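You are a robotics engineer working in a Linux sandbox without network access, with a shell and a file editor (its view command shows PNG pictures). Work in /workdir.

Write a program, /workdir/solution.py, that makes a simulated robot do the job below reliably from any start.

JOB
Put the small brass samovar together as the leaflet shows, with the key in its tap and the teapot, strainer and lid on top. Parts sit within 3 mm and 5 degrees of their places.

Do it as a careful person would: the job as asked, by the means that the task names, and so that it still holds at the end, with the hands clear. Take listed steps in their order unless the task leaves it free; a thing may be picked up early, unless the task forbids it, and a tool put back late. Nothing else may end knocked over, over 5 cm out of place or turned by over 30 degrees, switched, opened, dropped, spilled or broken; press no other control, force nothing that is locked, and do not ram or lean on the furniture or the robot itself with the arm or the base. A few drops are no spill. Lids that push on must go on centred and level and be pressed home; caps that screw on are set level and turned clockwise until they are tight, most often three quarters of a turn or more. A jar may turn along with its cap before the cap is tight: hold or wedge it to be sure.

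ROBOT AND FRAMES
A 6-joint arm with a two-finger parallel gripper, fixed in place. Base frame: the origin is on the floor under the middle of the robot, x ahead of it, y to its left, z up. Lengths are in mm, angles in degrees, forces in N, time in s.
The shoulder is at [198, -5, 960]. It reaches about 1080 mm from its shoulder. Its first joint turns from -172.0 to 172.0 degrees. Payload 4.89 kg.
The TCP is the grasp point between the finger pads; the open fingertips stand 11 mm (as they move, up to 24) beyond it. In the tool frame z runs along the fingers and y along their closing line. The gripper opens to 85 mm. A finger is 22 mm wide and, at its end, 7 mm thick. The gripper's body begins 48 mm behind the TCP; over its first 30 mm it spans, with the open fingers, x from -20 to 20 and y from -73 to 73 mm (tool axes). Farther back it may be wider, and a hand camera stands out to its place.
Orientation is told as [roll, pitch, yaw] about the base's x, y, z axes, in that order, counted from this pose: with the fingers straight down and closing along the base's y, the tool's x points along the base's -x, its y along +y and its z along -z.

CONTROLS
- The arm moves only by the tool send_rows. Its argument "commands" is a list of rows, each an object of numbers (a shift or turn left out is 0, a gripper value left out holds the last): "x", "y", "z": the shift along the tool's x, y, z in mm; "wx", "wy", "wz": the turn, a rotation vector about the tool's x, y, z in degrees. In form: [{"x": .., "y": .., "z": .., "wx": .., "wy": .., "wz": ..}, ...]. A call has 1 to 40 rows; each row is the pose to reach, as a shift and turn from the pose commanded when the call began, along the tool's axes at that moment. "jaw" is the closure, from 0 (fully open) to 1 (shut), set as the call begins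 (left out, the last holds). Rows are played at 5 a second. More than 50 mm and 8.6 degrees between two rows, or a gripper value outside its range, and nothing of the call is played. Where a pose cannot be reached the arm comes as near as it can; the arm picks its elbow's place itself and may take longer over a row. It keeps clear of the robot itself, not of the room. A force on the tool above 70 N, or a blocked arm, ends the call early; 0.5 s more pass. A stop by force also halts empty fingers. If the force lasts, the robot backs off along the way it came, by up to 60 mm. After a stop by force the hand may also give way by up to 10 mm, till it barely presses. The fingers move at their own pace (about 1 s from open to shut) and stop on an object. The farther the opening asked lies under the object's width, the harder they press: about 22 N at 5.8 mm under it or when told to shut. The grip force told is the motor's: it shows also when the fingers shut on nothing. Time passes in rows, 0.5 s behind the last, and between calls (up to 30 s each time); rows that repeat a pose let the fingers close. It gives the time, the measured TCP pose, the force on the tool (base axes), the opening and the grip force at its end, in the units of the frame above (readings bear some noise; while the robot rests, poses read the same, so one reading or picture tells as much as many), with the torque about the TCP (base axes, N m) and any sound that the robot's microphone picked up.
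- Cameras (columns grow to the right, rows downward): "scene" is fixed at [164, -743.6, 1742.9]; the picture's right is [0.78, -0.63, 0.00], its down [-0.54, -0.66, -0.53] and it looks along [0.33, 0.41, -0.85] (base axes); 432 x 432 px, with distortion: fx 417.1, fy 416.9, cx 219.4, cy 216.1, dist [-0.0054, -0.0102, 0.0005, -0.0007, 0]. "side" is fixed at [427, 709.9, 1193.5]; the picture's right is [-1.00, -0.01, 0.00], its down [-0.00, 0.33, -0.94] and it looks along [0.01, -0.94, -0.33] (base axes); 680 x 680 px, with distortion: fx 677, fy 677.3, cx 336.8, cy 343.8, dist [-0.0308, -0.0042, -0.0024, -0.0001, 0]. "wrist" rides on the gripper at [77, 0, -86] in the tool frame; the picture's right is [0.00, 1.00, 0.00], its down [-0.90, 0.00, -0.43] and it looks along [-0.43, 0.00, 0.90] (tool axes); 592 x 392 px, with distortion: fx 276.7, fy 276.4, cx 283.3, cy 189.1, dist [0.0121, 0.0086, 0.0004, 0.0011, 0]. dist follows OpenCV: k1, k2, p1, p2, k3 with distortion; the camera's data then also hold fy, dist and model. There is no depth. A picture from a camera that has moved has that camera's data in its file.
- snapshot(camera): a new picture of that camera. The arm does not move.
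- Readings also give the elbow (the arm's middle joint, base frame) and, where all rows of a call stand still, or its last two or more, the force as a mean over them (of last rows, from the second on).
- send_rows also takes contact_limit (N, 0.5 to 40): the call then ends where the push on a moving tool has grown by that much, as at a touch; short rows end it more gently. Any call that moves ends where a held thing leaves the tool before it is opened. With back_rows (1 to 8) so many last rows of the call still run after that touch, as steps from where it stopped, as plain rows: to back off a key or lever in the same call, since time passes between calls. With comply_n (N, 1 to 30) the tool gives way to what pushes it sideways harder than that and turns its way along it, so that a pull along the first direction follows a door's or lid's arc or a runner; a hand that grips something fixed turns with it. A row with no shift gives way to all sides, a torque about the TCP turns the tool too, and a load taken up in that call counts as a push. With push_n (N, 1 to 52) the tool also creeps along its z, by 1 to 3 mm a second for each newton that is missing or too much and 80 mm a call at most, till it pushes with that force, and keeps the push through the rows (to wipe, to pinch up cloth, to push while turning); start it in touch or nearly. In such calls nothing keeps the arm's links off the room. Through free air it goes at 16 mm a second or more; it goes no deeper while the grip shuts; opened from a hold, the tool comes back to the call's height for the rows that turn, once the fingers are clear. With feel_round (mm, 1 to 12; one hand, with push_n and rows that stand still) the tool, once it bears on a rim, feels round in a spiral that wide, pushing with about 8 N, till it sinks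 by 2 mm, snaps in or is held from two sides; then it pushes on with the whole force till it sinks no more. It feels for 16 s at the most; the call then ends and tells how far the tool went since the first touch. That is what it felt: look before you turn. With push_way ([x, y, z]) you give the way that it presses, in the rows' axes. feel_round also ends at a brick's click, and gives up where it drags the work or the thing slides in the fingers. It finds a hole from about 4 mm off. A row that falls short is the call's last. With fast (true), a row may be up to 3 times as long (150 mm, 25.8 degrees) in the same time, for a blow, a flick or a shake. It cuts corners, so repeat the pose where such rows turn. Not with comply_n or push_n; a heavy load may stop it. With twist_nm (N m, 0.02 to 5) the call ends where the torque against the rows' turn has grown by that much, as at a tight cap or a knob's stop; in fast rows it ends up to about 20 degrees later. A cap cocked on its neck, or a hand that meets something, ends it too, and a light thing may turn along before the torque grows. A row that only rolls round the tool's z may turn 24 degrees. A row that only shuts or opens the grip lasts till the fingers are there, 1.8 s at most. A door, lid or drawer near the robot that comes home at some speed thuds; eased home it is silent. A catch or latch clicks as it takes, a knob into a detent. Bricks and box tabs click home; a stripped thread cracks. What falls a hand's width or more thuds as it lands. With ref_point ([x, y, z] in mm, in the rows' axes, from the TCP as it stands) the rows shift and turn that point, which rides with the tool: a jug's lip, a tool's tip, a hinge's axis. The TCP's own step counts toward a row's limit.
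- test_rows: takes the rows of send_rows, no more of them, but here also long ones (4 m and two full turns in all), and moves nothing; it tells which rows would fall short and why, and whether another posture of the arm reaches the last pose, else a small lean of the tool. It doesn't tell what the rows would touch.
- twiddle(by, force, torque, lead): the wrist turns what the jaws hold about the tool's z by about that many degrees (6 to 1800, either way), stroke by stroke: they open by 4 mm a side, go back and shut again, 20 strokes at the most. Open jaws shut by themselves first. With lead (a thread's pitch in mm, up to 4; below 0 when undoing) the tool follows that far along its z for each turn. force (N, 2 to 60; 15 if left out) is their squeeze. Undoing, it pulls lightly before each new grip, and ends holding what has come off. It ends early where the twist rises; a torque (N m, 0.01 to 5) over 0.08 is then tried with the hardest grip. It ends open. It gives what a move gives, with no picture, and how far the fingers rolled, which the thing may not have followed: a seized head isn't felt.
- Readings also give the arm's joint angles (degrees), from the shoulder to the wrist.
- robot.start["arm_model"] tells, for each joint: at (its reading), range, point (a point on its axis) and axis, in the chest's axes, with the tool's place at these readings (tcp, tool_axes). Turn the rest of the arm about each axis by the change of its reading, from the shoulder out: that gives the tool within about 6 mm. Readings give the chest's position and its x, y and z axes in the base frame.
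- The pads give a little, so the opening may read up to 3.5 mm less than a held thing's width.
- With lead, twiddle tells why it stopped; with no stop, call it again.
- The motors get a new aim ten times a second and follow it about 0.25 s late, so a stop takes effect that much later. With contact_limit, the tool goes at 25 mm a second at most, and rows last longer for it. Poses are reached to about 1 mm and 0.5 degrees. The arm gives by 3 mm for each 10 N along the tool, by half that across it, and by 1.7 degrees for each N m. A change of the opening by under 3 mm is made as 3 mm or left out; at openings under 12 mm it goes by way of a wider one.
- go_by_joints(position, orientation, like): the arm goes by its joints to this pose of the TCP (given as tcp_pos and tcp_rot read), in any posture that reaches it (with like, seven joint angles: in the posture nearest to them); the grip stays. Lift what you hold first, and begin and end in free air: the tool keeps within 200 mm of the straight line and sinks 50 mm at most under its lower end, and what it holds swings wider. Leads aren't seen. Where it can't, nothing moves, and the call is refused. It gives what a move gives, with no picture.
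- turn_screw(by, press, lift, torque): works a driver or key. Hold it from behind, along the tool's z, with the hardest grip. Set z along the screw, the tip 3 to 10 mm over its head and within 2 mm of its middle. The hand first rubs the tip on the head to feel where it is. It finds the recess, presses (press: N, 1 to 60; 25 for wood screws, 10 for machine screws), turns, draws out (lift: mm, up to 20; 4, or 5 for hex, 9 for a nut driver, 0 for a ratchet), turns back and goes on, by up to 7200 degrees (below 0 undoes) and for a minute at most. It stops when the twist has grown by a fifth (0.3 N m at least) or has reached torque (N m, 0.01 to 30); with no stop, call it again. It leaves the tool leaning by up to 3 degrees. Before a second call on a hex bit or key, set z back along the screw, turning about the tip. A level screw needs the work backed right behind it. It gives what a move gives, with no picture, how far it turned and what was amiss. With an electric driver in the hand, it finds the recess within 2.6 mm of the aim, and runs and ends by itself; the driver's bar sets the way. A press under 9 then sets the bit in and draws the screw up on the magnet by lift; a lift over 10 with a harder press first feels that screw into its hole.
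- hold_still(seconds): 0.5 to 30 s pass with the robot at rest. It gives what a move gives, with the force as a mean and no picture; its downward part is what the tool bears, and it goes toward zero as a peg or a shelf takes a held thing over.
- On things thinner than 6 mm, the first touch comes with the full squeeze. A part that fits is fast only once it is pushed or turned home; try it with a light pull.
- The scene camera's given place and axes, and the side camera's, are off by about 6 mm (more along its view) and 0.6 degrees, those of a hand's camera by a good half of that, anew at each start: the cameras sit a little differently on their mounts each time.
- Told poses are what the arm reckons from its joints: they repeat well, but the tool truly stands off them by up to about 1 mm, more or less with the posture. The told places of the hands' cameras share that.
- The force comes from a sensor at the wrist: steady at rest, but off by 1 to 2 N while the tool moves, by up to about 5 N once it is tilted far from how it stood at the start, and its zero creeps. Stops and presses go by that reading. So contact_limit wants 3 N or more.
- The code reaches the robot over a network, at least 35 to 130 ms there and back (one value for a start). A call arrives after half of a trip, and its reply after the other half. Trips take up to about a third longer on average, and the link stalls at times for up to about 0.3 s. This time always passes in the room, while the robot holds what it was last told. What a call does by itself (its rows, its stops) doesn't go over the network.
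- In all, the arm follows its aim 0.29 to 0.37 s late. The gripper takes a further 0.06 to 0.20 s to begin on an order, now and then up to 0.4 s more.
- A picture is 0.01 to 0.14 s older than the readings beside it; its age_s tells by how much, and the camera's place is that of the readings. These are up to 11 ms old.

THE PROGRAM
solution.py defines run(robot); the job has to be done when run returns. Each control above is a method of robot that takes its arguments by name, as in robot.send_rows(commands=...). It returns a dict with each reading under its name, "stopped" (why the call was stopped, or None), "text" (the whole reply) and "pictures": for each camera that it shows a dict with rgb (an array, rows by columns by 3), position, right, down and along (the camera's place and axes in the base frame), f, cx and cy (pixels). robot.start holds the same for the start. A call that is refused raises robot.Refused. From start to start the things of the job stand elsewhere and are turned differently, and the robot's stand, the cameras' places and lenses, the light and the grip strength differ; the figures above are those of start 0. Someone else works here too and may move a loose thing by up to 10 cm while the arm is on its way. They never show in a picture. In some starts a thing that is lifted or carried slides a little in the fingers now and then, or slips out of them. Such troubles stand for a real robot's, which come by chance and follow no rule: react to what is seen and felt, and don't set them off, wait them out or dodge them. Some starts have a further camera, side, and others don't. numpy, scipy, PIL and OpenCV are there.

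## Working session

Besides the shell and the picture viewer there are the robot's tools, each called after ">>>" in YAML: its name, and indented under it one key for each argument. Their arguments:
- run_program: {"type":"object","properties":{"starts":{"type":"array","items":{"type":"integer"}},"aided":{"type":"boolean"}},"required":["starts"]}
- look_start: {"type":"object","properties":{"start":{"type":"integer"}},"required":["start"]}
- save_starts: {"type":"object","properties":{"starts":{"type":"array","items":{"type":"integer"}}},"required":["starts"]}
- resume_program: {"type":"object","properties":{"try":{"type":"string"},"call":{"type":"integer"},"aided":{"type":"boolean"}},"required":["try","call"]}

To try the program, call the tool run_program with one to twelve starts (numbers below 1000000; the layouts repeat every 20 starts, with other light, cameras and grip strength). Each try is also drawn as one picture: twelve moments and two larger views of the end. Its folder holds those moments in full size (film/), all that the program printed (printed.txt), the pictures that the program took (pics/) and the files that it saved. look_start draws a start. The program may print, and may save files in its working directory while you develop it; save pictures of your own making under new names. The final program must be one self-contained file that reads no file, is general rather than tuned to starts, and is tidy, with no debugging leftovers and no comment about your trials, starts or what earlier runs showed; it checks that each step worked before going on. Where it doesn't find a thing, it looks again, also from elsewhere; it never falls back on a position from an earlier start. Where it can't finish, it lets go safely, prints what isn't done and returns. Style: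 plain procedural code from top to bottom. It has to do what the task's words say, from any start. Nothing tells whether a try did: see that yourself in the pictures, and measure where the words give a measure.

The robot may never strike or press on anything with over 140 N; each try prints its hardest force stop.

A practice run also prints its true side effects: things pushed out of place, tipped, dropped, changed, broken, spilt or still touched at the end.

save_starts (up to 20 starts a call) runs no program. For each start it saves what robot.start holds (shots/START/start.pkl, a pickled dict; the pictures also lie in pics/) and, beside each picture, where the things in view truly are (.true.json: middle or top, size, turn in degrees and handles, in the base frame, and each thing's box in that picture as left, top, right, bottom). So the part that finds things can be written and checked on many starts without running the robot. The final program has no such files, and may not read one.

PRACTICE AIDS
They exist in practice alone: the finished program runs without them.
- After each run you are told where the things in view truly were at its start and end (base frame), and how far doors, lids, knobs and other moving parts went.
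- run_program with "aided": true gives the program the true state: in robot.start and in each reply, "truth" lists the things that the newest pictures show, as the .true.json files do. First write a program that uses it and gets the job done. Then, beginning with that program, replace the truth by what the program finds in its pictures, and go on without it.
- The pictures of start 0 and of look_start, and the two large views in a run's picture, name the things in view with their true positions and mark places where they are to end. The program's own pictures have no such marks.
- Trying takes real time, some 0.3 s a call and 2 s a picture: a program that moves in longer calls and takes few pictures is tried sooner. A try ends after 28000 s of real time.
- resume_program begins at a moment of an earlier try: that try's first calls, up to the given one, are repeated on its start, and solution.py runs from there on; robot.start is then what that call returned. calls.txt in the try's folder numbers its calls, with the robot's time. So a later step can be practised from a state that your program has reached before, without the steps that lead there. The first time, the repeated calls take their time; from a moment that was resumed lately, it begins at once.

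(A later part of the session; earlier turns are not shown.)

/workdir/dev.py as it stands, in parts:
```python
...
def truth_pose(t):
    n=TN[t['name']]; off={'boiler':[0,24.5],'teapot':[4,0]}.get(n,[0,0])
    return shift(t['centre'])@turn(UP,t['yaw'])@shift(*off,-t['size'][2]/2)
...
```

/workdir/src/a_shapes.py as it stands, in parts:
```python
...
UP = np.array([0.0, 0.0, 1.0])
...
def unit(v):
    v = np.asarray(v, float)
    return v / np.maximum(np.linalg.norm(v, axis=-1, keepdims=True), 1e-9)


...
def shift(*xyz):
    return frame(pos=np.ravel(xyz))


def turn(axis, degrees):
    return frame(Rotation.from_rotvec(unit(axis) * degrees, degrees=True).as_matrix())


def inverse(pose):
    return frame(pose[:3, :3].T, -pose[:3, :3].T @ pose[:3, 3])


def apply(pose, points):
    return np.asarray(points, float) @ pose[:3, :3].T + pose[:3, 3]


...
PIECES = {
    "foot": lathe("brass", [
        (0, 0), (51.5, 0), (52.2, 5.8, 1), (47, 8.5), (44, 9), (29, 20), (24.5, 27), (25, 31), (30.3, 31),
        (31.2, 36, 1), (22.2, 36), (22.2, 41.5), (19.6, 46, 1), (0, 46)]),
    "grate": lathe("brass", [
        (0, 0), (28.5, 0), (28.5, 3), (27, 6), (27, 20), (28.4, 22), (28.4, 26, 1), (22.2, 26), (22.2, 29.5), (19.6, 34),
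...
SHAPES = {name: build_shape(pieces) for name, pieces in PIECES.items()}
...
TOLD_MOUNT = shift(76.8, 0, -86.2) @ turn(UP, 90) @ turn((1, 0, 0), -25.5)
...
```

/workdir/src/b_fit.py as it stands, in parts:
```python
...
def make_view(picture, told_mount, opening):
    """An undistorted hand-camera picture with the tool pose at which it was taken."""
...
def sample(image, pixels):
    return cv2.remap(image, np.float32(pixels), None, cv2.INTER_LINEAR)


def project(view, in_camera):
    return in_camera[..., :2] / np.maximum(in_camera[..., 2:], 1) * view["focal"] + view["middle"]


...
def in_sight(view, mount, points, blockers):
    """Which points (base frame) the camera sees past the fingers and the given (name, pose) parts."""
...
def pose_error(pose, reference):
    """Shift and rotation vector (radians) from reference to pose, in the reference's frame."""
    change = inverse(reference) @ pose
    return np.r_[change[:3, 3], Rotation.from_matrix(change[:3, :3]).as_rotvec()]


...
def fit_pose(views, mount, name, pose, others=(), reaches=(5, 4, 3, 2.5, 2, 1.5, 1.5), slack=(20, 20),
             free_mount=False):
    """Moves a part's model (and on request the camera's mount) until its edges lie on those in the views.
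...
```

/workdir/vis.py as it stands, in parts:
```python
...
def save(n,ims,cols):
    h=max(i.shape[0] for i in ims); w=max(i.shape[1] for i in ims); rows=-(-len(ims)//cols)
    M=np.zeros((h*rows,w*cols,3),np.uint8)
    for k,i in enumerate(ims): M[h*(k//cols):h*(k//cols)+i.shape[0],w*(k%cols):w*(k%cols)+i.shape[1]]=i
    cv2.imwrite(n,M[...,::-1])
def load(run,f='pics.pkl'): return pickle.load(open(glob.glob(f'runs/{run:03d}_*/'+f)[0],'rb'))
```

>>> run_program:
  starts: [40,41,42,43,44,45,46,47,48,49]
  aided: true

```text
start 40: the program ran to its end; ended at 41 s after 28 calls; force stops 0; side effects: none; picture: runs/010_start40/film.png
truly, at the start (base frame, mm): samovar foot middle [617.0, -257.0, 763.0], turned 7.0 degrees; fire grate middle [409.0, -433.0, 763.0], turned 145.0 degrees; samovar boiler middle [444.0, 132.0, 819.0], turned -72.0 degrees; tap key middle [444.0, -68.0, 774.0], turned 157.0 degrees; boiler lid middle [550.0, -427.0, 768.0], turned -80.0 degrees; teapot crown middle [572.0, -100.0, 767.0], turned 168.0 degrees; small rose teapot middle [468.0, -654.0, 781.0], turned 97.0 degrees; tea strainer middle [556.0, -640.0, 767.0], turned -91.0 degrees; small rose teapot lid middle [646.0, -700.0, 761.0], turned -42.0 degrees; blue felt board middle [534.0, 16.0, 755.0], turned -98.0 degrees
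truly, at the end (base frame, mm): samovar foot middle [617.0, -257.0, 763.0], turned 7.0 degrees; fire grate middle [409.0, -433.0, 763.0], turned 145.0 degrees; samovar boiler middle [444.0, 132.0, 819.0], turned -72.0 degrees; tap key middle [444.0, -68.0, 774.0], turned 157.0 degrees; boiler lid middle [550.0, -427.0, 768.0], turned -80.0 degrees; teapot crown middle [572.0, -100.0, 767.0], turned 168.0 degrees; small rose teapot middle [468.0, -654.0, 781.0], turned 97.0 degrees; tea strainer middle [556.0, -640.0, 767.0], turned -91.0 degrees; small rose teapot lid middle [646.0, -700.0, 761.0], turned -42.0 degrees; samovar leaflet middle [841.0, -263.0, 873.0], turned -98.0 degrees; grey felt board middle [543.0, -555.0, 744.0], turned -91.0 degrees; blue felt board middle [534.0, 16.0, 755.0], turned -98.0 degrees; roof cooler pump middle [742.0, -270.0, 488.0], turned -90.0 degrees

start 41: the program ran to its end; ended at 42 s after 28 calls; force stops 0; side effects: none; picture: runs/010_start41/film.png
truly, at the start (base frame, mm): samovar foot middle [644.0, -333.0, 763.0], turned -10.0 degrees; fire grate middle [396.0, -456.0, 763.0], turned 111.0 degrees; samovar boiler middle [633.0, 91.0, 819.0], turned 49.0 degrees; tap key middle [447.0, 148.0, 765.0], turned -14.0 degrees; boiler lid middle [610.0, -490.0, 768.0], turned -90.0 degrees; teapot crown middle [560.0, -133.0, 763.0], turned 22.0 degrees; small rose teapot middle [446.0, -657.0, 781.0], turned 16.0 degrees; tea strainer middle [565.0, -635.0, 767.0], turned -90.0 degrees; small rose teapot lid middle [643.0, -588.0, 765.0], turned 89.0 degrees; grey felt board middle [550.0, -550.0, 744.0], turned -90.0 degrees
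truly, at the end (base frame, mm): samovar foot middle [644.0, -333.0, 763.0], turned -10.0 degrees; fire grate middle [396.0, -456.0, 763.0], turned 111.0 degrees; samovar boiler middle [633.0, 91.0, 819.0], turned 49.0 degrees; tap key middle [447.0, 148.0, 765.0], turned -14.0 degrees; boiler lid middle [610.0, -490.0, 768.0], turned -90.0 degrees; teapot crown middle [560.0, -133.0, 763.0], turned 22.0 degrees; small rose teapot middle [446.0, -657.0, 781.0], turned 16.0 degrees; tea strainer middle [565.0, -635.0, 767.0], turned -90.0 degrees; small rose teapot lid middle [643.0, -588.0, 765.0], turned 89.0 degrees; grey felt board middle [550.0, -550.0, 744.0], turned -90.0 degrees; samovar leaflet middle [867.0, -174.0, 873.0], turned -90.0 degrees; blue felt board middle [575.0, 15.0, 755.0], turned -103.0 degrees

start 42: the program ran to its end; ended at 43 s after 28 calls; force stops 0; side effects: none; picture: runs/010_start42/film.png
truly, at the start (base frame, mm): samovar foot middle [651.0, -240.0, 763.0], turned -168.0 degrees; fire grate middle [508.0, -458.0, 766.0], turned 175.0 degrees; samovar boiler middle [627.0, -10.0, 819.0], turned 142.0 degrees; tap key middle [463.0, 56.0, 774.0], turned -107.0 degrees; boiler lid middle [610.0, -440.0, 768.0], turned -90.0 degrees; teapot crown middle [451.0, 166.0, 767.0], turned 42.0 degrees; small rose teapot middle [440.0, -604.0, 781.0], turned 169.0 degrees; tea strainer middle [560.0, -652.0, 758.0], turned -126.0 degrees; small rose teapot lid middle [650.0, -618.0, 765.0], turned 105.0 degrees; grey felt board middle [550.0, -500.0, 744.0], turned -90.0 degrees
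truly, at the end (base frame, mm): samovar foot middle [651.0, -240.0, 763.0], turned -168.0 degrees; fire grate middle [508.0, -458.0, 766.0], turned 175.0 degrees; samovar boiler middle [627.0, -10.0, 819.0], turned 142.0 degrees; tap key middle [463.0, 56.0, 774.0], turned -107.0 degrees; boiler lid middle [610.0, -440.0, 768.0], turned -90.0 degrees; teapot crown middle [451.0, 166.0, 767.0], turned 42.0 degrees; small rose teapot middle [440.0, -604.0, 781.0], turned 169.0 degrees; tea strainer middle [560.0, -652.0, 758.0], turned -126.0 degrees; small rose teapot lid middle [650.0, -618.0, 765.0], turned 105.0 degrees; samovar leaflet middle [873.0, -154.0, 873.0], turned -86.0 degrees; grey felt board middle [550.0, -500.0, 744.0], turned -90.0 degrees; blue felt board middle [560.0, 42.0, 755.0], turned -96.0 degrees

start 43: the program ran to its end; ended at 40 s after 28 calls; force stops 0; side effects: none; picture: runs/010_start43/film.png
truly, at the start (base frame, mm): samovar foot middle [576.0, -309.0, 763.0], turned -21.0 degrees; fire grate middle [407.0, -489.0, 764.0], turned 125.0 degrees; samovar boiler middle [580.0, 72.0, 819.0], turned -174.0 degrees; tap key middle [440.0, -3.0, 774.0], turned 108.0 degrees; boiler lid middle [564.0, -457.0, 766.0], turned -92.0 degrees; teapot crown middle [405.0, 100.0, 765.0], turned -130.0 degrees; small rose teapot middle [440.0, -695.0, 781.0], turned 139.0 degrees; tea strainer middle [565.0, -685.0, 767.0], turned -90.0 degrees; small rose teapot lid middle [617.0, -596.0, 765.0], turned -106.0 degrees; samovar leaflet middle [844.0, -233.0, 873.0], turned -96.0 degrees; blue felt board middle [552.0, 18.0, 755.0], turned -91.0 degrees
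truly, at the end (base frame, mm): samovar foot middle [576.0, -309.0, 763.0], turned -21.0 degrees; fire grate middle [407.0, -489.0, 764.0], turned 125.0 degrees; samovar boiler middle [580.0, 72.0, 819.0], turned -174.0 degrees; tap key middle [440.0, -3.0, 774.0], turned 108.0 degrees; boiler lid middle [564.0, -457.0, 766.0], turned -92.0 degrees; teapot crown middle [405.0, 100.0, 765.0], turned -130.0 degrees; small rose teapot middle [440.0, -695.0, 781.0], turned 139.0 degrees; tea strainer middle [565.0, -685.0, 767.0], turned -90.0 degrees; small rose teapot lid middle [617.0, -596.0, 765.0], turned -106.0 degrees; samovar leaflet middle [844.0, -233.0, 873.0], turned -96.0 degrees; grey felt board middle [550.0, -600.0, 744.0], turned -90.0 degrees; blue felt board middle [552.0, 18.0, 755.0], turned -91.0 degrees

start 44: the program ran to its end; ended at 42 s after 28 calls; force stops 0; side effects: none; picture: runs/010_start44/film.png
truly, at the start (base frame, mm): samovar foot middle [566.0, -251.0, 763.0], turned 22.0 degrees; fire grate middle [470.0, -477.0, 766.0], turned -98.0 degrees; samovar boiler middle [631.0, 49.0, 819.0], turned -78.0 degrees; tap key middle [573.0, -133.0, 765.0], turned 78.0 degrees; boiler lid middle [628.0, -461.0, 768.0], turned 117.0 degrees; teapot crown middle [485.0, 34.0, 767.0], turned 18.0 degrees; small rose teapot middle [524.0, -617.0, 781.0], turned -90.0 degrees; tea strainer middle [611.0, -690.0, 767.0], turned -132.0 degrees; small rose teapot lid middle [704.0, -678.0, 765.0], turned -147.0 degrees; grey felt board middle [595.0, -574.0, 744.0], turned -90.0 degrees
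truly, at the end (base frame, mm): samovar foot middle [566.0, -251.0, 763.0], turned 22.0 degrees; fire grate middle [470.0, -477.0, 766.0], turned -98.0 degrees; samovar boiler middle [631.0, 49.0, 819.0], turned -78.0 degrees; tap key middle [573.0, -133.0, 765.0], turned 78.0 degrees; boiler lid middle [628.0, -461.0, 768.0], turned 117.0 degrees; teapot crown middle [485.0, 34.0, 767.0], turned 18.0 degrees; small rose teapot middle [524.0, -617.0, 781.0], turned -90.0 degrees; tea strainer middle [611.0, -690.0, 767.0], turned -132.0 degrees; small rose teapot lid middle [704.0, -678.0, 765.0], turned -147.0 degrees; blue felt board middle [608.0, 19.0, 755.0], turned -78.0 degrees; grey felt board middle [595.0, -574.0, 744.0], turned -90.0 degrees; samovar leaflet middle [918.0, -358.0, 873.0], turned -91.0 degrees

start 45: the program ran to its end; ended at 39 s after 28 calls; force stops 0; side effects: none; picture: runs/010_start45/film.png
truly, at the start (base frame, mm): samovar foot middle [688.0, -191.0, 763.0], turned -13.0 degrees; fire grate middle [542.0, -385.0, 766.0], turned -46.0 degrees; samovar boiler middle [730.0, 214.0, 819.0], turned 127.0 degrees; tap key middle [531.0, 25.0, 774.0], turned 114.0 degrees; boiler lid middle [710.0, -440.0, 768.0], turned -90.0 degrees; teapot crown middle [514.0, 208.0, 763.0], turned -55.0 degrees; small rose teapot middle [578.0, -609.0, 781.0], turned -102.0 degrees; tea strainer middle [678.0, -622.0, 767.0], turned 76.0 degrees; small rose teapot lid middle [761.0, -645.0, 760.0], turned 94.0 degrees
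truly, at the end (base frame, mm): samovar foot middle [688.0, -191.0, 763.0], turned -13.0 degrees; fire grate middle [542.0, -385.0, 766.0], turned -46.0 degrees; samovar boiler middle [730.0, 214.0, 819.0], turned 127.0 degrees; tap key middle [531.0, 25.0, 774.0], turned 114.0 degrees; boiler lid middle [710.0, -440.0, 768.0], turned -90.0 degrees; teapot crown middle [514.0, 208.0, 763.0], turned -55.0 degrees; small rose teapot middle [578.0, -609.0, 781.0], turned -102.0 degrees; tea strainer middle [678.0, -622.0, 767.0], turned 76.0 degrees; small rose teapot lid middle [761.0, -645.0, 760.0], turned 94.0 degrees; samovar leaflet middle [949.0, -250.0, 873.0], turned -89.0 degrees; blue felt board middle [661.0, 86.0, 755.0], turned -81.0 degrees; grey felt board middle [650.0, -500.0, 744.0], turned -90.0 degrees

start 46: the program ran to its end; ended at 38 s after 26 calls; force stops 0; side effects: none; picture: runs/010_start46/film.png
truly, at the start (base frame, mm): samovar foot middle [464.0, -190.0, 763.0], turned -162.0 degrees; fire grate middle [350.0, -380.0, 764.0], turned 53.0 degrees; samovar boiler middle [588.0, 25.0, 819.0], turned 106.0 degrees; tap key middle [435.0, 125.0, 774.0], turned 15.0 degrees; boiler lid middle [497.0, -368.0, 768.0], turned -140.0 degrees; teapot crown middle [373.0, 208.0, 764.0], turned -11.0 degrees; small rose teapot middle [405.0, -634.0, 777.0], turned 75.0 degrees; tea strainer middle [508.0, -578.0, 767.0], turned -92.0 degrees; small rose teapot lid middle [579.0, -624.0, 765.0], turned -109.0 degrees; grey felt board middle [496.0, -492.0, 744.0], turned -92.0 degrees
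truly, at the end (base frame, mm): samovar foot middle [464.0, -190.0, 763.0], turned -162.0 degrees; fire grate middle [350.0, -380.0, 764.0], turned 53.0 degrees; samovar boiler middle [588.0, 25.0, 819.0], turned 106.0 degrees; tap key middle [435.0, 125.0, 774.0], turned 15.0 degrees; boiler lid middle [497.0, -368.0, 768.0], turned -140.0 degrees; teapot crown middle [373.0, 208.0, 764.0], turned -11.0 degrees; small rose teapot middle [405.0, -634.0, 777.0], turned 75.0 degrees; tea strainer middle [508.0, -578.0, 767.0], turned -92.0 degrees; small rose teapot lid middle [579.0, -624.0, 765.0], turned -109.0 degrees; blue felt board middle [519.0, 90.0, 755.0], turned -89.0 degrees; grey felt board middle [496.0, -492.0, 744.0], turned -92.0 degrees; samovar leaflet middle [842.0, -221.0, 873.0], turned -100.0 degrees

start 47: the program ran to its end; ended at 41 s after 28 calls; force stops 0; side effects: none; picture: runs/010_start47/film.png
truly, at the start (base frame, mm): samovar foot middle [622.0, -228.0, 763.0], turned -59.0 degrees; fire grate middle [433.0, -406.0, 763.0], turned 165.0 degrees; samovar boiler middle [595.0, 54.0, 819.0], turned -79.0 degrees; tap key middle [457.0, -38.0, 774.0], turned -168.0 degrees; boiler lid middle [616.0, -412.0, 767.0], turned 126.0 degrees; teapot crown middle [416.0, 34.0, 764.0], turned -152.0 degrees; small rose teapot middle [434.0, -664.0, 781.0], turned -92.0 degrees; tea strainer middle [533.0, -599.0, 767.0], turned 34.0 degrees; small rose teapot lid middle [633.0, -669.0, 765.0], turned 88.0 degrees; grey felt board middle [550.0, -550.0, 744.0], turned -90.0 degrees
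truly, at the end (base frame, mm): samovar foot middle [622.0, -228.0, 763.0], turned -59.0 degrees; fire grate middle [433.0, -406.0, 763.0], turned 165.0 degrees; samovar boiler middle [595.0, 54.0, 819.0], turned -79.0 degrees; tap key middle [457.0, -38.0, 774.0], turned -168.0 degrees; boiler lid middle [616.0, -412.0, 767.0], turned 126.0 degrees; teapot crown middle [416.0, 34.0, 764.0], turned -152.0 degrees; small rose teapot middle [434.0, -664.0, 781.0], turned -92.0 degrees; tea strainer middle [533.0, -599.0, 767.0], turned 34.0 degrees; small rose teapot lid middle [633.0, -669.0, 765.0], turned 88.0 degrees; samovar leaflet middle [878.0, -206.0, 873.0], turned -82.0 degrees; blue felt board middle [571.0, 24.0, 755.0], turned -79.0 degrees; grey felt board middle [550.0, -550.0, 744.0], turned -90.0 degrees

start 48: the program ran to its end; ended at 42 s after 28 calls; force stops 0; side effects: none; picture: runs/010_start48/film.png
truly, at the start (base frame, mm): samovar foot middle [603.0, -150.0, 763.0], turned 159.0 degrees; fire grate middle [478.0, -397.0, 766.0], turned 171.0 degrees; samovar boiler middle [597.0, 255.0, 819.0], turned 106.0 degrees; tap key middle [512.0, 93.0, 774.0], turned -88.0 degrees; boiler lid middle [649.0, -379.0, 768.0], turned -89.0 degrees; teapot crown middle [540.0, 4.0, 767.0], turned -43.0 degrees; small rose teapot middle [490.0, -572.0, 781.0], turned 172.0 degrees; tea strainer middle [608.0, -588.0, 762.0], turned -71.0 degrees; small rose teapot lid middle [691.0, -519.0, 765.0], turned -89.0 degrees; grey felt board middle [591.0, -441.0, 744.0], turned -89.0 degrees
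truly, at the end (base frame, mm): samovar foot middle [603.0, -150.0, 763.0], turned 159.0 degrees; fire grate middle [478.0, -397.0, 766.0], turned 171.0 degrees; samovar boiler middle [597.0, 255.0, 819.0], turned 106.0 degrees; tap key middle [512.0, 93.0, 774.0], turned -88.0 degrees; boiler lid middle [649.0, -379.0, 768.0], turned -89.0 degrees; teapot crown middle [540.0, 4.0, 767.0], turned -43.0 degrees; small rose teapot middle [490.0, -572.0, 781.0], turned 172.0 degrees; tea strainer middle [608.0, -588.0, 762.0], turned -71.0 degrees; small rose teapot lid middle [691.0, -519.0, 765.0], turned -89.0 degrees; blue felt board middle [605.0, 116.0, 755.0], turned -104.0 degrees; grey felt board middle [591.0, -441.0, 744.0], turned -89.0 degrees; samovar leaflet middle [930.0, -67.0, 873.0], turned -103.0 degrees

start 49: the program ran to its end; ended at 40 s after 28 calls; force stops 0; side effects: none; picture: runs/010_start49/film.png
truly, at the start (base frame, mm): samovar foot middle [740.0, -196.0, 763.0], turned 20.0 degrees; fire grate middle [605.0, -317.0, 763.0], turned 103.0 degrees; samovar boiler middle [743.0, 176.0, 819.0], turned -114.0 degrees; tap key middle [641.0, 246.0, 774.0], turned 130.0 degrees; boiler lid middle [747.0, -357.0, 768.0], turned 19.0 degrees; teapot crown middle [647.0, 40.0, 765.0], turned -78.0 degrees; small rose teapot middle [634.0, -588.0, 781.0], turned 18.0 degrees; tea strainer middle [751.0, -593.0, 763.0], turned -172.0 degrees; small rose teapot lid middle [802.0, -495.0, 765.0], turned 23.0 degrees; blue felt board middle [706.0, 165.0, 755.0], turned -114.0 degrees
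truly, at the end (base frame, mm): samovar foot middle [740.0, -196.0, 763.0], turned 20.0 degrees; fire grate middle [605.0, -317.0, 763.0], turned 103.0 degrees; samovar boiler middle [743.0, 176.0, 819.0], turned -114.0 degrees; tap key middle [641.0, 246.0, 774.0], turned 130.0 degrees; boiler lid middle [747.0, -357.0, 768.0], turned 19.0 degrees; teapot crown middle [647.0, 40.0, 765.0], turned -78.0 degrees; small rose teapot middle [634.0, -588.0, 781.0], turned 18.0 degrees; tea strainer middle [751.0, -593.0, 763.0], turned -172.0 degrees; small rose teapot lid middle [802.0, -495.0, 765.0], turned 23.0 degrees; samovar leaflet middle [1038.0, -231.0, 873.0], turned -79.0 degrees; grey felt board middle [719.0, -451.0, 744.0], turned -86.0 degrees; blue felt board middle [706.0, 165.0, 755.0], turned -114.0 degrees
```

>>> run_program:
  starts: [50,51,52,53,54,55,56,57,58,59]
  aided: true

```text
start 50: the program ran to its end; ended at 40 s after 28 calls; force stops 0; side effects: none; picture: runs/011_start50/film.png
truly, at the start (base frame, mm): samovar foot middle [733.0, -220.0, 763.0], turned 55.0 degrees; fire grate middle [651.0, -425.0, 766.0], turned 123.0 degrees; samovar boiler middle [734.0, 0.0, 819.0], turned -22.0 degrees; tap key middle [595.0, -95.0, 774.0], turned -29.0 degrees; boiler lid middle [762.0, -477.0, 768.0], turned -90.0 degrees; teapot crown middle [577.0, 157.0, 765.0], turned 1.0 degrees; small rose teapot middle [633.0, -580.0, 781.0], turned -90.0 degrees; tea strainer middle [718.0, -622.0, 767.0], turned -90.0 degrees; small rose teapot lid middle [812.0, -696.0, 756.0], turned -13.0 degrees; blue felt board middle [700.0, 26.0, 755.0], turned -87.0 degrees
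truly, at the end (base frame, mm): samovar foot middle [733.0, -220.0, 763.0], turned 55.0 degrees; fire grate middle [651.0, -425.0, 766.0], turned 123.0 degrees; samovar boiler middle [734.0, 0.0, 819.0], turned -22.0 degrees; tap key middle [595.0, -95.0, 774.0], turned -29.0 degrees; boiler lid middle [762.0, -477.0, 768.0], turned -90.0 degrees; teapot crown middle [577.0, 157.0, 765.0], turned 1.0 degrees; small rose teapot middle [633.0, -580.0, 781.0], turned -90.0 degrees; tea strainer middle [718.0, -622.0, 767.0], turned -90.0 degrees; small rose teapot lid middle [812.0, -696.0, 756.0], turned -13.0 degrees; samovar leaflet middle [1017.0, -307.0, 873.0], turned -75.0 degrees; blue felt board middle [700.0, 26.0, 755.0], turned -87.0 degrees; grey felt board middle [702.0, -537.0, 744.0], turned -90.0 degrees

start 51: the program ran to its end; ended at 39 s after 28 calls; force stops 0; side effects: none; picture: runs/011_start51/film.png
truly, at the start (base frame, mm): samovar foot middle [630.0, -77.0, 763.0], turned -179.0 degrees; fire grate middle [553.0, -339.0, 766.0], turned -77.0 degrees; samovar boiler middle [679.0, 171.0, 819.0], turned -92.0 degrees; tap key middle [672.0, 40.0, 774.0], turned -73.0 degrees; boiler lid middle [717.0, -291.0, 768.0], turned 140.0 degrees; teapot crown middle [521.0, 194.0, 767.0], turned -111.0 degrees; small rose teapot middle [544.0, -552.0, 778.0], turned -171.0 degrees; tea strainer middle [612.0, -433.0, 767.0], turned 127.0 degrees; small rose teapot lid middle [745.0, -521.0, 765.0], turned -113.0 degrees; blue felt board middle [649.0, 147.0, 755.0], turned -92.0 degrees
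truly, at the end (base frame, mm): samovar foot middle [586.0, -43.0, 763.0], turned -179.0 degrees; fire grate middle [553.0, -339.0, 766.0], turned -77.0 degrees; samovar boiler middle [679.0, 171.0, 819.0], turned -92.0 degrees; tap key middle [672.0, 40.0, 774.0], turned -73.0 degrees; boiler lid middle [717.0, -291.0, 768.0], turned 140.0 degrees; teapot crown middle [521.0, 194.0, 767.0], turned -111.0 degrees; small rose teapot middle [544.0, -552.0, 778.0], turned -171.0 degrees; tea strainer middle [612.0, -433.0, 767.0], turned 127.0 degrees; small rose teapot lid middle [745.0, -521.0, 765.0], turned -113.0 degrees; blue felt board middle [649.0, 147.0, 755.0], turned -92.0 degrees; samovar leaflet middle [955.0, -168.0, 873.0], turned -88.0 degrees; grey felt board middle [658.0, -411.0, 744.0], turned -91.0 degrees

start 52: the program ran to its end; ended at 42 s after 28 calls; force stops 0; side effects: none; picture: runs/011_start52/film.png
truly, at the start (base frame, mm): samovar foot middle [548.0, -165.0, 763.0], turned 58.0 degrees; fire grate middle [413.0, -360.0, 766.0], turned -133.0 degrees; samovar boiler middle [604.0, 195.0, 819.0], turned 109.0 degrees; tap key middle [427.0, 0.0, 774.0], turned -161.0 degrees; boiler lid middle [613.0, -330.0, 768.0], turned -105.0 degrees; teapot crown middle [391.0, 157.0, 763.0], turned -129.0 degrees; small rose teapot middle [447.0, -539.0, 781.0], turned -3.0 degrees; tea strainer middle [615.0, -448.0, 767.0], turned 125.0 degrees; small rose teapot lid middle [570.0, -563.0, 765.0], turned -107.0 degrees; samovar leaflet middle [884.0, -197.0, 873.0], turned -97.0 degrees; blue felt board middle [550.0, 110.0, 755.0], turned -90.0 degrees
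truly, at the end (base frame, mm): samovar foot middle [548.0, -165.0, 763.0], turned 58.0 degrees; fire grate middle [413.0, -360.0, 766.0], turned -133.0 degrees; samovar boiler middle [604.0, 195.0, 819.0], turned 109.0 degrees; tap key middle [427.0, 0.0, 774.0], turned -161.0 degrees; boiler lid middle [613.0, -330.0, 768.0], turned -105.0 degrees; teapot crown middle [391.0, 157.0, 763.0], turned -129.0 degrees; small rose teapot middle [447.0, -539.0, 781.0], turned -3.0 degrees; tea strainer middle [615.0, -448.0, 767.0], turned 125.0 degrees; small rose teapot lid middle [570.0, -563.0, 765.0], turned -107.0 degrees; grey felt board middle [551.0, -447.0, 744.0], turned -89.0 degrees; blue felt board middle [550.0, 110.0, 755.0], turned -90.0 degrees; samovar leaflet middle [884.0, -197.0, 873.0], turned -97.0 degrees

start 53: the program ran to its end; ended at 42 s after 28 calls; force stops 0; side effects: none; picture: runs/011_start53/film.png
truly, at the start (base frame, mm): samovar foot middle [698.0, -202.0, 763.0], turned 176.0 degrees; fire grate middle [598.0, -347.0, 766.0], turned 74.0 degrees; samovar boiler middle [773.0, 59.0, 819.0], turned 18.0 degrees; tap key middle [650.0, 214.0, 774.0], turned -5.0 degrees; boiler lid middle [764.0, -370.0, 768.0], turned -119.0 degrees; teapot crown middle [571.0, 240.0, 765.0], turned 73.0 degrees; small rose teapot middle [584.0, -530.0, 781.0], turned 74.0 degrees; tea strainer middle [687.0, -568.0, 767.0], turned -30.0 degrees; small rose teapot lid middle [806.0, -565.0, 765.0], turned 36.0 degrees
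truly, at the end (base frame, mm): samovar foot middle [698.0, -202.0, 763.0], turned 176.0 degrees; fire grate middle [598.0, -347.0, 766.0], turned 74.0 degrees; samovar boiler middle [773.0, 59.0, 819.0], turned 18.0 degrees; tap key middle [650.0, 214.0, 774.0], turned -5.0 degrees; boiler lid middle [764.0, -370.0, 768.0], turned -119.0 degrees; teapot crown middle [571.0, 240.0, 765.0], turned 73.0 degrees; small rose teapot middle [584.0, -530.0, 781.0], turned 74.0 degrees; tea strainer middle [687.0, -568.0, 767.0], turned -30.0 degrees; small rose teapot lid middle [806.0, -565.0, 765.0], turned 36.0 degrees; grey felt board middle [697.0, -441.0, 744.0], turned -92.0 degrees; samovar leaflet middle [1039.0, -115.0, 873.0], turned -90.0 degrees; blue felt board middle [711.0, 168.0, 755.0], turned -98.0 degrees; roof cooler pump middle [891.0, -170.0, 488.0], turned -90.0 degrees

start 54: the program ran to its end; ended at 43 s after 28 calls; force stops 0; side effects: none; picture: runs/011_start54/film.png
truly, at the start (base frame, mm): samovar foot middle [577.0, -175.0, 763.0], turned 83.0 degrees; fire grate middle [539.0, -318.0, 766.0], turned -128.0 degrees; samovar boiler middle [642.0, 66.0, 819.0], turned -177.0 degrees; tap key middle [593.0, 273.0, 774.0], turned 46.0 degrees; boiler lid middle [655.0, -338.0, 768.0], turned -85.0 degrees; teapot crown middle [453.0, 281.0, 763.0], turned 120.0 degrees; small rose teapot middle [500.0, -469.0, 781.0], turned 92.0 degrees; tea strainer middle [623.0, -467.0, 767.0], turned 27.0 degrees; small rose teapot lid middle [706.0, -474.0, 765.0], turned -85.0 degrees; grey felt board middle [601.0, -403.0, 744.0], turned -85.0 degrees
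truly, at the end (base frame, mm): samovar foot middle [577.0, -175.0, 763.0], turned 83.0 degrees; fire grate middle [539.0, -318.0, 766.0], turned -128.0 degrees; samovar boiler middle [642.0, 66.0, 819.0], turned -177.0 degrees; tap key middle [593.0, 273.0, 774.0], turned 46.0 degrees; boiler lid middle [655.0, -338.0, 768.0], turned -85.0 degrees; teapot crown middle [453.0, 281.0, 763.0], turned 120.0 degrees; small rose teapot middle [500.0, -469.0, 781.0], turned 92.0 degrees; tea strainer middle [623.0, -467.0, 767.0], turned 27.0 degrees; small rose teapot lid middle [706.0, -474.0, 765.0], turned -85.0 degrees; grey felt board middle [601.0, -403.0, 744.0], turned -85.0 degrees; samovar leaflet middle [941.0, -67.0, 873.0], turned -89.0 degrees; blue felt board middle [591.0, 152.0, 755.0], turned -90.0 degrees

start 55: the program ran to its end; ended at 38 s after 26 calls; force stops 0; side effects: none; picture: runs/011_start55/film.png
truly, at the start (base frame, mm): samovar foot middle [495.0, -193.0, 763.0], turned -165.0 degrees; fire grate middle [380.0, -337.0, 766.0], turned 142.0 degrees; samovar boiler middle [530.0, 34.0, 819.0], turned 114.0 degrees; tap key middle [372.0, 215.0, 765.0], turned 177.0 degrees; boiler lid middle [537.0, -393.0, 768.0], turned 177.0 degrees; teapot crown middle [363.0, 136.0, 767.0], turned 150.0 degrees; small rose teapot middle [505.0, -562.0, 781.0], turned -87.0 degrees; tea strainer middle [604.0, -605.0, 763.0], turned -11.0 degrees; small rose teapot lid middle [590.0, -540.0, 765.0], turned -93.0 degrees; blue felt board middle [471.0, 75.0, 755.0], turned -90.0 degrees; samovar leaflet middle [831.0, -236.0, 873.0], turned -100.0 degrees; grey felt board middle [496.0, -455.0, 744.0], turned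 -93.0 degrees
truly, at the end (base frame, mm): samovar foot middle [495.0, -193.0, 763.0], turned -165.0 degrees; fire grate middle [380.0, -337.0, 766.0], turned 142.0 degrees; samovar boiler middle [530.0, 34.0, 819.0], turned 114.0 degrees; tap key middle [372.0, 215.0, 765.0], turned 177.0 degrees; boiler lid middle [537.0, -393.0, 768.0], turned 177.0 degrees; teapot crown middle [363.0, 136.0, 767.0], turned 150.0 degrees; small rose teapot middle [505.0, -562.0, 781.0], turned -87.0 degrees; tea strainer middle [604.0, -605.0, 763.0], turned -11.0 degrees; small rose teapot lid middle [590.0, -540.0, 765.0], turned -93.0 degrees; grey felt board middle [496.0, -455.0, 744.0], turned -93.0 degrees; blue felt board middle [471.0, 75.0, 755.0], turned -90.0 degrees; samovar leaflet middle [831.0, -236.0, 873.0], turned -100.0 degrees

start 56: the program ran to its end; ended at 39 s after 28 calls; force stops 0; side effects: none; picture: runs/011_start56/film.png
truly, at the start (base frame, mm): samovar foot middle [734.0, -137.0, 763.0], turned -160.0 degrees; fire grate middle [498.0, -307.0, 766.0], turned 33.0 degrees; samovar boiler middle [722.0, 72.0, 819.0], turned 138.0 degrees; tap key middle [552.0, 304.0, 765.0], turned -166.0 degrees; boiler lid middle [676.0, -330.0, 768.0], turned -90.0 degrees; teapot crown middle [494.0, 169.0, 763.0], turned 175.0 degrees; small rose teapot middle [546.0, -433.0, 781.0], turned -90.0 degrees; tea strainer middle [645.0, -508.0, 767.0], turned -78.0 degrees; small rose teapot lid middle [729.0, -442.0, 765.0], turned -167.0 degrees; blue felt board middle [651.0, 168.0, 755.0], turned -90.0 degrees
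truly, at the end (base frame, mm): samovar foot middle [734.0, -137.0, 763.0], turned -160.0 degrees; fire grate middle [498.0, -307.0, 766.0], turned 33.0 degrees; samovar boiler middle [722.0, 72.0, 819.0], turned 138.0 degrees; tap key middle [552.0, 304.0, 765.0], turned -166.0 degrees; boiler lid middle [676.0, -330.0, 768.0], turned -90.0 degrees; teapot crown middle [494.0, 169.0, 763.0], turned 175.0 degrees; small rose teapot middle [546.0, -433.0, 781.0], turned -90.0 degrees; tea strainer middle [645.0, -508.0, 767.0], turned -78.0 degrees; small rose teapot lid middle [729.0, -442.0, 765.0], turned -167.0 degrees; samovar leaflet middle [985.0, -92.0, 873.0], turned -89.0 degrees; grey felt board middle [616.0, -390.0, 744.0], turned -90.0 degrees; blue felt board middle [651.0, 168.0, 755.0], turned -90.0 degrees

start 57: the program ran to its end; ended at 41 s after 28 calls; force stops 0; side effects: none; picture: runs/011_start57/film.png
truly, at the start (base frame, mm): samovar foot middle [520.0, -252.0, 763.0], turned -100.0 degrees; fire grate middle [379.0, -540.0, 766.0], turned -75.0 degrees; samovar boiler middle [579.0, 21.0, 819.0], turned 99.0 degrees; tap key middle [372.0, -117.0, 765.0], turned -42.0 degrees; boiler lid middle [553.0, -531.0, 768.0], turned 107.0 degrees; teapot crown middle [403.0, 66.0, 767.0], turned -174.0 degrees; small rose teapot middle [417.0, -682.0, 781.0], turned -92.0 degrees; tea strainer middle [500.0, -728.0, 767.0], turned -92.0 degrees; small rose teapot lid middle [549.0, -649.0, 765.0], turned 171.0 degrees; blue felt board middle [524.0, -24.0, 755.0], turned -93.0 degrees; samovar leaflet middle [827.0, -230.0, 873.0], turned -78.0 degrees
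truly, at the end (base frame, mm): samovar foot middle [520.0, -252.0, 763.0], turned -100.0 degrees; fire grate middle [379.0, -540.0, 766.0], turned -75.0 degrees; samovar boiler middle [579.0, 21.0, 819.0], turned 99.0 degrees; tap key middle [372.0, -117.0, 765.0], turned -42.0 degrees; boiler lid middle [553.0, -531.0, 768.0], turned 107.0 degrees; teapot crown middle [403.0, 66.0, 767.0], turned -174.0 degrees; small rose teapot middle [417.0, -682.0, 781.0], turned -92.0 degrees; tea strainer middle [500.0, -728.0, 767.0], turned -92.0 degrees; small rose teapot lid middle [549.0, -649.0, 765.0], turned 171.0 degrees; blue felt board middle [524.0, -24.0, 755.0], turned -93.0 degrees; samovar leaflet middle [827.0, -230.0, 873.0], turned -78.0 degrees; grey felt board middle [488.0, -643.0, 744.0], turned -92.0 degrees

start 58: the program ran to its end; ended at 43 s after 28 calls; force stops 0; side effects: none; picture: runs/011_start58/film.png
truly, at the start (base frame, mm): samovar foot middle [575.0, -320.0, 763.0], turned 2.0 degrees; fire grate middle [490.0, -532.0, 766.0], turned 91.0 degrees; samovar boiler middle [629.0, 90.0, 819.0], turned -161.0 degrees; tap key middle [616.0, -71.0, 774.0], turned -157.0 degrees; boiler lid middle [632.0, -577.0, 768.0], turned -90.0 degrees; teapot crown middle [651.0, -155.0, 767.0], turned 174.0 degrees; small rose teapot middle [488.0, -709.0, 781.0], turned -80.0 degrees; tea strainer middle [588.0, -722.0, 767.0], turned -90.0 degrees; small rose teapot lid middle [671.0, -716.0, 765.0], turned -90.0 degrees
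truly, at the end (base frame, mm): samovar foot middle [575.0, -320.0, 763.0], turned 2.0 degrees; fire grate middle [490.0, -532.0, 766.0], turned 91.0 degrees; samovar boiler middle [629.0, 90.0, 819.0], turned -161.0 degrees; tap key middle [616.0, -71.0, 774.0], turned -157.0 degrees; boiler lid middle [632.0, -577.0, 768.0], turned -90.0 degrees; teapot crown middle [651.0, -155.0, 767.0], turned 174.0 degrees; small rose teapot middle [488.0, -709.0, 781.0], turned -80.0 degrees; tea strainer middle [588.0, -722.0, 767.0], turned -90.0 degrees; small rose teapot lid middle [671.0, -716.0, 765.0], turned -90.0 degrees; samovar leaflet middle [901.0, -426.0, 873.0], turned -102.0 degrees; blue felt board middle [588.0, -40.0, 755.0], turned -83.0 degrees; grey felt board middle [572.0, -637.0, 744.0], turned -90.0 degrees
[ 384.  222. 1064.][ 391.    6. 1065.][ 424. -238. 1064.][ 448. -512. 1064.][ 692. -529. 1065.][ 672. -262. 1064.][ 655.  -11. 1065.][ 652.  231. 1065.]

start 59: the program ran to its end; ended at 42 s after 28 calls; force stops 0; side effects: none; picture: runs/011_start59/film.png
truly, at the start (base frame, mm): samovar foot middle [723.0, -123.0, 763.0], turned -57.0 degrees; fire grate middle [492.0, -300.0, 763.0], turned -83.0 degrees; samovar boiler middle [664.0, 115.0, 819.0], turned 58.0 degrees; tap key middle [494.0, 181.0, 765.0], turned -70.0 degrees; boiler lid middle [618.0, -288.0, 768.0], turned 166.0 degrees; teapot crown middle [559.0, 309.0, 763.0], turned 11.0 degrees; small rose teapot middle [578.0, -443.0, 781.0], turned -90.0 degrees; tea strainer middle [745.0, -526.0, 767.0], turned -24.0 degrees; small rose teapot lid middle [760.0, -444.0, 765.0], turned 36.0 degrees; grey felt board middle [647.0, -399.0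, 744.0], turned -90.0 degrees
truly, at the end (base frame, mm): samovar foot middle [723.0, -123.0, 763.0], turned -57.0 degrees; fire grate middle [492.0, -300.0, 763.0], turned -83.0 degrees; samovar boiler middle [664.0, 115.0, 819.0], turned 58.0 degrees; tap key middle [494.0, 181.0, 765.0], turned -70.0 degrees; boiler lid middle [618.0, -288.0, 768.0], turned 166.0 degrees; teapot crown middle [559.0, 309.0, 763.0], turned 11.0 degrees; small rose teapot middle [578.0, -443.0, 781.0], turned -90.0 degrees; tea strainer middle [745.0, -526.0, 767.0], turned -24.0 degrees; small rose teapot lid middle [760.0, -444.0, 765.0], turned 36.0 degrees; samovar leaflet middle [993.0, -69.0, 873.0], turned -105.0 degrees; grey felt board middle [647.0, -399.0, 744.0], turned -90.0 degrees; blue felt board middle [679.0, 159.0, 755.0], turned -91.0 degrees; roof cooler pump middle [841.0, -120.0, 488.0], turned -90.0 degrees
```

```bash
cd /workdir
cat > prep.py <<'E'
from dev import *
def survey(st):
    P=pickle.load(open(glob.glob(f'runs/01[01]_start{st}/pics.pkl')[0],'rb'))
    return [make_view(p,TOLD_MOUNT,p['w']) for p in P],P
if __name__=='__main__':
  out={}
  for st in range(40,60):
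    V,P=survey(st); t=P[-1]['T']['foot']; C=[v for v,p in zip(V,P) if p['k']=='close' and p['T']['foot']['centre']==t['centre']]
    p0=truth_pose(t); R=(18,10,7,5,4,3,2,2,1.5,1.5)
    p,m,M=fit_pose(C,TOLD_MOUNT,'foot',p0,reaches=R,slack=(10,10,.2,.3,.3,.3),free_mount=True)
    p2,m2,M2=fit_pose(C,TOLD_MOUNT,'foot',p0,reaches=R,slack=(10,10,20,3,3,3),free_mount=True)
    print(st,len(C),np.round(m,2),np.round(pose_error(M,TOLD_MOUNT)*[1,1,1,57,57,57],1),np.round((p-p0)[:3,3],1),np.round((p2-p0)[:3,3],1),np.round(pose_error(M2,M)[:3],1))
    poses={}
    for n,t in P[7]['T'].items():
        if n in PIECES:
            c=shift(t['centre']); best=None
            for az in (range(0,360,45) if t['tilt']>2 else [0]):
                q=c@turn([np.cos(np.radians(az)),np.sin(np.radians(az)),0],t['tilt'])@inverse(c)@truth_pose(t)
                q,m,_=fit_pose(V[:8],M,n,q,reaches=(3,2,1.5),slack=(1,3 if t['tilt']>2 else .5))
                if best is None or np.nanmean(m)>best[0]: best=(np.nanmean(m),q)
            poses[n]=best[1]
    t=P[7]['T']['leaflet']; poses['leaflet']=shift(*t['centre'][:2],740)@turn(UP,t['yaw'])
    out[st]=dict(mount=M,poses=poses)
  pickle.dump(out,open('prep.pkl','wb'))
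E
export OMP_NUM_THREADS=1 OPENBLAS_NUM_THREADS=1; time python3 prep.py
```

```text
40 6 [0.75 0.65 0.71 0.66 0.64 0.82] [ 1.7  0.5 -4.7  0.1  0.2 -0.5] [0.2 0.3 0.2] [0.2 0.3 0.4] [-0.   0.1 -0.1]
41 6 [0.85 0.76 0.77 0.74 0.72 0.86] [-0.5 -0.4  2.2 -0.1 -0.3 -0.2] [-0.  -0.3  0.2] [-0.  -0.3  0.3] [-0.   0.  -0.1]
42 6 [0.83 0.76 0.82 0.77 0.64 0.86] [ 1.7 -0.3 -4.2  0.   0.5 -0.1] [-0.4 -0.3  0.3] [-0.4 -0.3  0.6] [-0.   0.1 -0.3]
43 6 [0.85 0.78 0.82 0.73 0.72 0.86] [-2.3 -0.8 -4.3 -0.   0.5 -0.1] [ 0.4 -1.2  0.6] [ 0.4 -1.3  1. ] [ 0.   0.2 -0.3]
44 6 [0.84 0.8  0.81 0.79 0.67 0.83] [-4.   0.8 -5.  -0.1  0.1 -0.1] [-0.2  0.3 -0.1] [-0.2  0.3 -0.3] [-0.  -0.1  0.1]
45 6 [0.79 0.71 0.74 0.72 0.67 0.77] [-1.7 -1.9  3.5 -0.3  0.1 -0.1] [-0.4 -0.7 -0.2] [-0.4 -0.7 -0.3] [ 0.  -0.   0.1]
46 5 [0.82 0.79 0.79 0.73 0.84] [-1.  -2.6  2.4 -0.1 -0.2  0. ] [ 0.4 -0.8  0.1] [ 0.5 -0.8  0.4] [-0.   0.1 -0.2]
47 6 [0.8  0.77 0.79 0.75 0.6  0.86] [ 2.1 -0.3 -6.3 -0.   0.2 -0.1] [-0.8  0.5 -0.3] [-0.9  0.5 -0.7] [ 0.  -0.1  0.3]
48 6 [0.83 0.76 0.76 0.71 0.62 0.85] [-0.7  0.  -3.1 -0.4 -0.1 -0. ] [-0.   1.7  0. ] [-0.   1.7  0.1] [ 0.  0. -0.]
49 6 [0.81 0.75 0.8  0.73 0.69 0.86] [ 2.8  1.5 -2.5 -0.   0.2 -0.2] [ 0.7 -1.  -0.3] [ 0.7 -0.9 -0.5] [ 0.  -0.1  0.2]
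50 6 [0.75 0.61 0.71 0.65 0.62 0.72] [-0.6 -2.6  7.2 -0.1  0.3 -0.2] [-0.7  0.5 -0.2] [-0.5  0.5  0.1] [ 0.  -0.1 -0.6]
51 5 [0.73 0.81 0.78 0.73 0.88] [ 1.6  1.2 -5.8 -0.2  0.2 -0.3] [-0.1  1.5  0.2] [-0.1  1.5  0.3] [ 0.   0.1 -0.1]
52 6 [0.83 0.77 0.78 0.74 0.67 0.84] [ 1.1  0.7 -4.5 -0.4 -0.   0.2] [-0.  -0.3 -0.1] [-0.  -0.3 -0.1] [ 0.  -0.   0.1]
53 6 [0.74 0.73 0.72 0.58 0.6  0.8 ] [ 0.3  1.2 -1.8  0.   0.4 -0. ] [ 1.  -0.2 -0.2] [ 1.  -0.2 -0.4] [-0.  -0.1  0.2]Traceback (most recent call last):
  File "/workdir/prep.py", line 22, in <module>
    t=P[7]['T']['leaflet']; poses['leaflet']=shift(*t['centre'][:2],740)@turn(UP,t['yaw'])
      ~~~~~~~~~^^^^^^^^^^^
KeyError: 'leaflet'

real	0m13.651s
user	0m14.047s
sys	0m0.440s
```

```bash
cd /workdir; python3 - <<'E'
s=open('prep.py').read()
s=s.replace("t=P[7]['T']['leaflet']; poses['leaflet']=shift(*t['centre'][:2],740)@turn(UP,t['yaw'])","L=LEAF[st%20]; poses['leaflet']=shift(*L[:2],740)@turn(UP,L[2])")
s=s.replace("def survey","LEAF=[(841,-263,-98),(867,-174,-90),(873,-154,-86),(844,-233,-96),(918,-358,-91),(949,-250,-89),(842,-221,-100),(878,-206,-82),(930,-67,-103),(1038,-231,-79),(1017,-307,-75),(955,-168,-88),(884,-197,-97),(1039,-115,-90),(941,-67,-89),(831,-236,-100),(985,-92,-89),(827,-230,-78),(901,-426,-102),(993,-69,-105)]\ndef survey")
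open('prep.py','w').write(s)
E
export OMP_NUM_THREADS=1 OPENBLAS_NUM_THREADS=1; python3 prep.py | tail -n 6
cat > t10.py <<'E'
from prep import *
G=pickle.load(open('prep.pkl','rb'))
S={k:[] for k in('brass','china','steel','wood','paper','table')}
for st in range(40,60):
    V,P=survey(st); V=V[:8]; M=G[st]['mount']; Z=G[st]['poses']; print(st,[n for n in PIECES if n not in Z and n!='holder'],end=' ')
    g=np.mgrid[330:800:6,-760:330:6,744:745].reshape(3,-1).T*1.; parts=[(n,p) for n,p in Z.items() if n!='leaflet']
    g=g[(apply(inverse(Z['leaflet']),g)[:,1]<-105)]
    def col(v,X): return sample(v['image'],project(v,apply(inverse(v['tool']@M),X))[None])[0] if len(X) else np.zeros((0,3))
    tb=[col(v,g[in_sight(v,M,g,parts)]) for v in V]
    L=[np.log(t+10) for t in tb]; greens=[l[(l[:,1]-(l[:,0]+l[:,2])/2>.12)] for l in L]; ref=np.median(np.vstack(greens),0)
    print(np.round(np.exp(ref)-10),np.round([np.median(q[:,1])-ref[1] for q in greens],2))
    S['table']+=[l[::9]-ref for l in L]
    for v in V:
        for n,p in parts:
            sk=SHAPES[n]['skin']; eye=apply(inverse(p)@v['tool'],M[:3,3]); k=((unit(eye-sk[:,:3])*sk[:,3:]).sum(1)>.5)&(sk[:,5]>.3); 
            X=apply(p,sk[k,:3]+.8*sk[k,3:]); u=in_sight(v,M,X,[(n,p)]); c=np.log(np.maximum(col(v,X[u]),0)+10)-ref; cl=SHAPES[n]['colours'][k][u]
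            for q in set(cl): S[q].append(c[cl==q][::1+len(c)//60])
        X=apply(Z['leaflet'],[(x,-96+135*f,265*f) for x in np.linspace(-200,200,20) for f in np.linspace(.05,.9,10)]); S['paper'].append(np.log(np.maximum(col(v,X[in_sight(v,M,X,[])]),0)+10)-ref)
o=[]
for a,b in ((0,2),(0,1)):
  for k in S:
    c=np.vstack(S[k]); x=c[:,0]-c[:,1]; y=c[:,2]-c[:,1] if b==2 else c[:,1]
    H=np.histogram2d(y,x,bins=(150,75),range=((-1.5,1.5),(-.4,1.1)))[0]; im=cv2.applyColorMap(np.uint8(255*np.log1p(H)/np.log1p(H.max())),cv2.COLORMAP_TURBO)[::-1,:,::-1]
    im=cv2.resize(im,(300,600),interpolation=cv2.INTER_NEAREST)
    for t in np.arange(-1.4,1.5,.2): cv2.putText(im,'%.1f'%t,(0,int((1.5-t)*200)+4),0,.35,(255,255,255))
    for t in np.arange(-.2,1.1,.2): cv2.putText(im,'%.1f'%t,(int((t+.4)*200)-8,595),0,.35,(255,255,255)); im[::8,int((t+.4)*200)]=255
    cv2.putText(im,k,(100,20),0,.6,(255,255,255)); o.append(im)
save('v/a.png',o,6)
E
python3 t10.py
```

```text
54 6 [0.71 0.69 0.74 0.58 0.53 0.76] [ 2.1 -0.3 -6.4 -0.4  0.  -0.3] [-1.1  0.6 -0.5] [-1.1  0.6 -1.1] [ 0.  -0.3  0.5]
55 5 [0.81 0.8  0.73 0.73 0.83] [-4.5  0.7 -6.9 -0.1  0.1  0. ] [ 0.1  1.2 -0.3] [ 0.1  1.2 -1.1] [ 0.1 -0.3  0.7]
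56 6 [0.81 0.74 0.82 0.76 0.74 0.82] [ 0.4  2.5  0.5 -0.4  0.4 -0. ] [-0.8  1.4  0.1] [-0.8  1.4  0.1] [ 0.  0. -0.]
57 6 [0.84 0.79 0.81 0.75 0.71 0.87] [-0.1  2.  -3.2  0.  -0.3  0. ] [-0.9  0.7 -0.3] [-0.9  0.7 -0.4] [-0.  -0.1  0.1]
58 6 [0.78 0.8  0.79 0.72 0.65 0.84] [-3.2 -3.   1.3  0.3  0.4 -0.3] [-1.   0.6 -0.2] [-1.   0.6 -0.4] [-0.  -0.1  0.2]
59 6 [0.78 0.67 0.78 0.68 0.58 0.74] [ 2.8  2.3  0.9 -0.3  0.5  0. ] [-1.1  0.2 -0.2] [-1.1  0.2 -0.4] [ 0.  -0.1  0.2]
40 [] [114. 138. 120.] [-0.03 -0.    0.02  0.01 -0.04 -0.09  0.02  0.05]
41 [] [121. 151. 137.] [ 0.02  0.    0.05 -0.13 -0.02  0.01 -0.01 -0.05]
42 [] [125. 161. 148.] [ 0.05  0.   -0.01 -0.01 -0.11  0.01  0.09 -0.07]
43 [] [120. 146. 131.] [ 0.05 -0.02  0.09 -0.05 -0.14 -0.04 -0.01  0.07]
44 [] [136. 172. 159.] [ 0.02  0.01 -0.08 -0.04 -0.02 -0.01  0.02 -0.03]
45 [] [102. 138. 131.] [-0.05  0.05  0.03  0.03 -0.04 -0.08  0.04 -0.03]
46 [] [111. 142. 132.] [-0.01 -0.04  0.01  0.01  0.08  0.    0.03  0.04]
47 [] [128. 160. 148.] [ 0.04 -0.05  0.01  0.06 -0.02  0.1  -0.01 -0.09]
48 [] [112. 140. 126.] [-0.01  0.01 -0.03  0.1  -0.03 -0.04  0.08 -0.02]
49 [] [129. 161. 153.] [ 0.06  0.08  0.01 -0.02  0.05 -0.11  0.01  0.  ]
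50 [] [132. 166. 156.] [-0.1   0.02 -0.   -0.07  0.03  0.01  0.02  0.  ]
51 [] [126. 161. 153.] [ 0.07  0.04 -0.    0.06  0.02 -0.11 -0.05  0.02]
52 [] [127. 158. 137.] [-0.03  0.04 -0.02  0.    0.01  0.03  0.01 -0.01]
53 [] [115. 148. 133.] [-0.04 -0.02  0.    0.04  0.05 -0.01  0.08 -0.01]
54 [] [115. 154. 148.] [-0.06  0.02  0.01 -0.04  0.05  0.04 -0.   -0.03]
55 [] [138. 167. 151.] [ 0.01  0.08 -0.03  0.01 -0.03 -0.16 -0.01 -0.  ]
56 [] [126. 154. 135.] [-0.03  0.05  0.02  0.03  0.01 -0.05 -0.01  0.02]
57 [] [112. 145. 141.] [-0.01  0.05  0.03 -0.   -0.   -0.02 -0.03 -0.02]
58 [] [125. 155. 141.] [ 0.06 -0.03  0.03 -0.02  0.02  0.04 -0.01 -0.02]
59 [] [123. 150. 137.] [ 0.09 -0.05 -0.01  0.07  0.04 -0.    0.    0.06]
```

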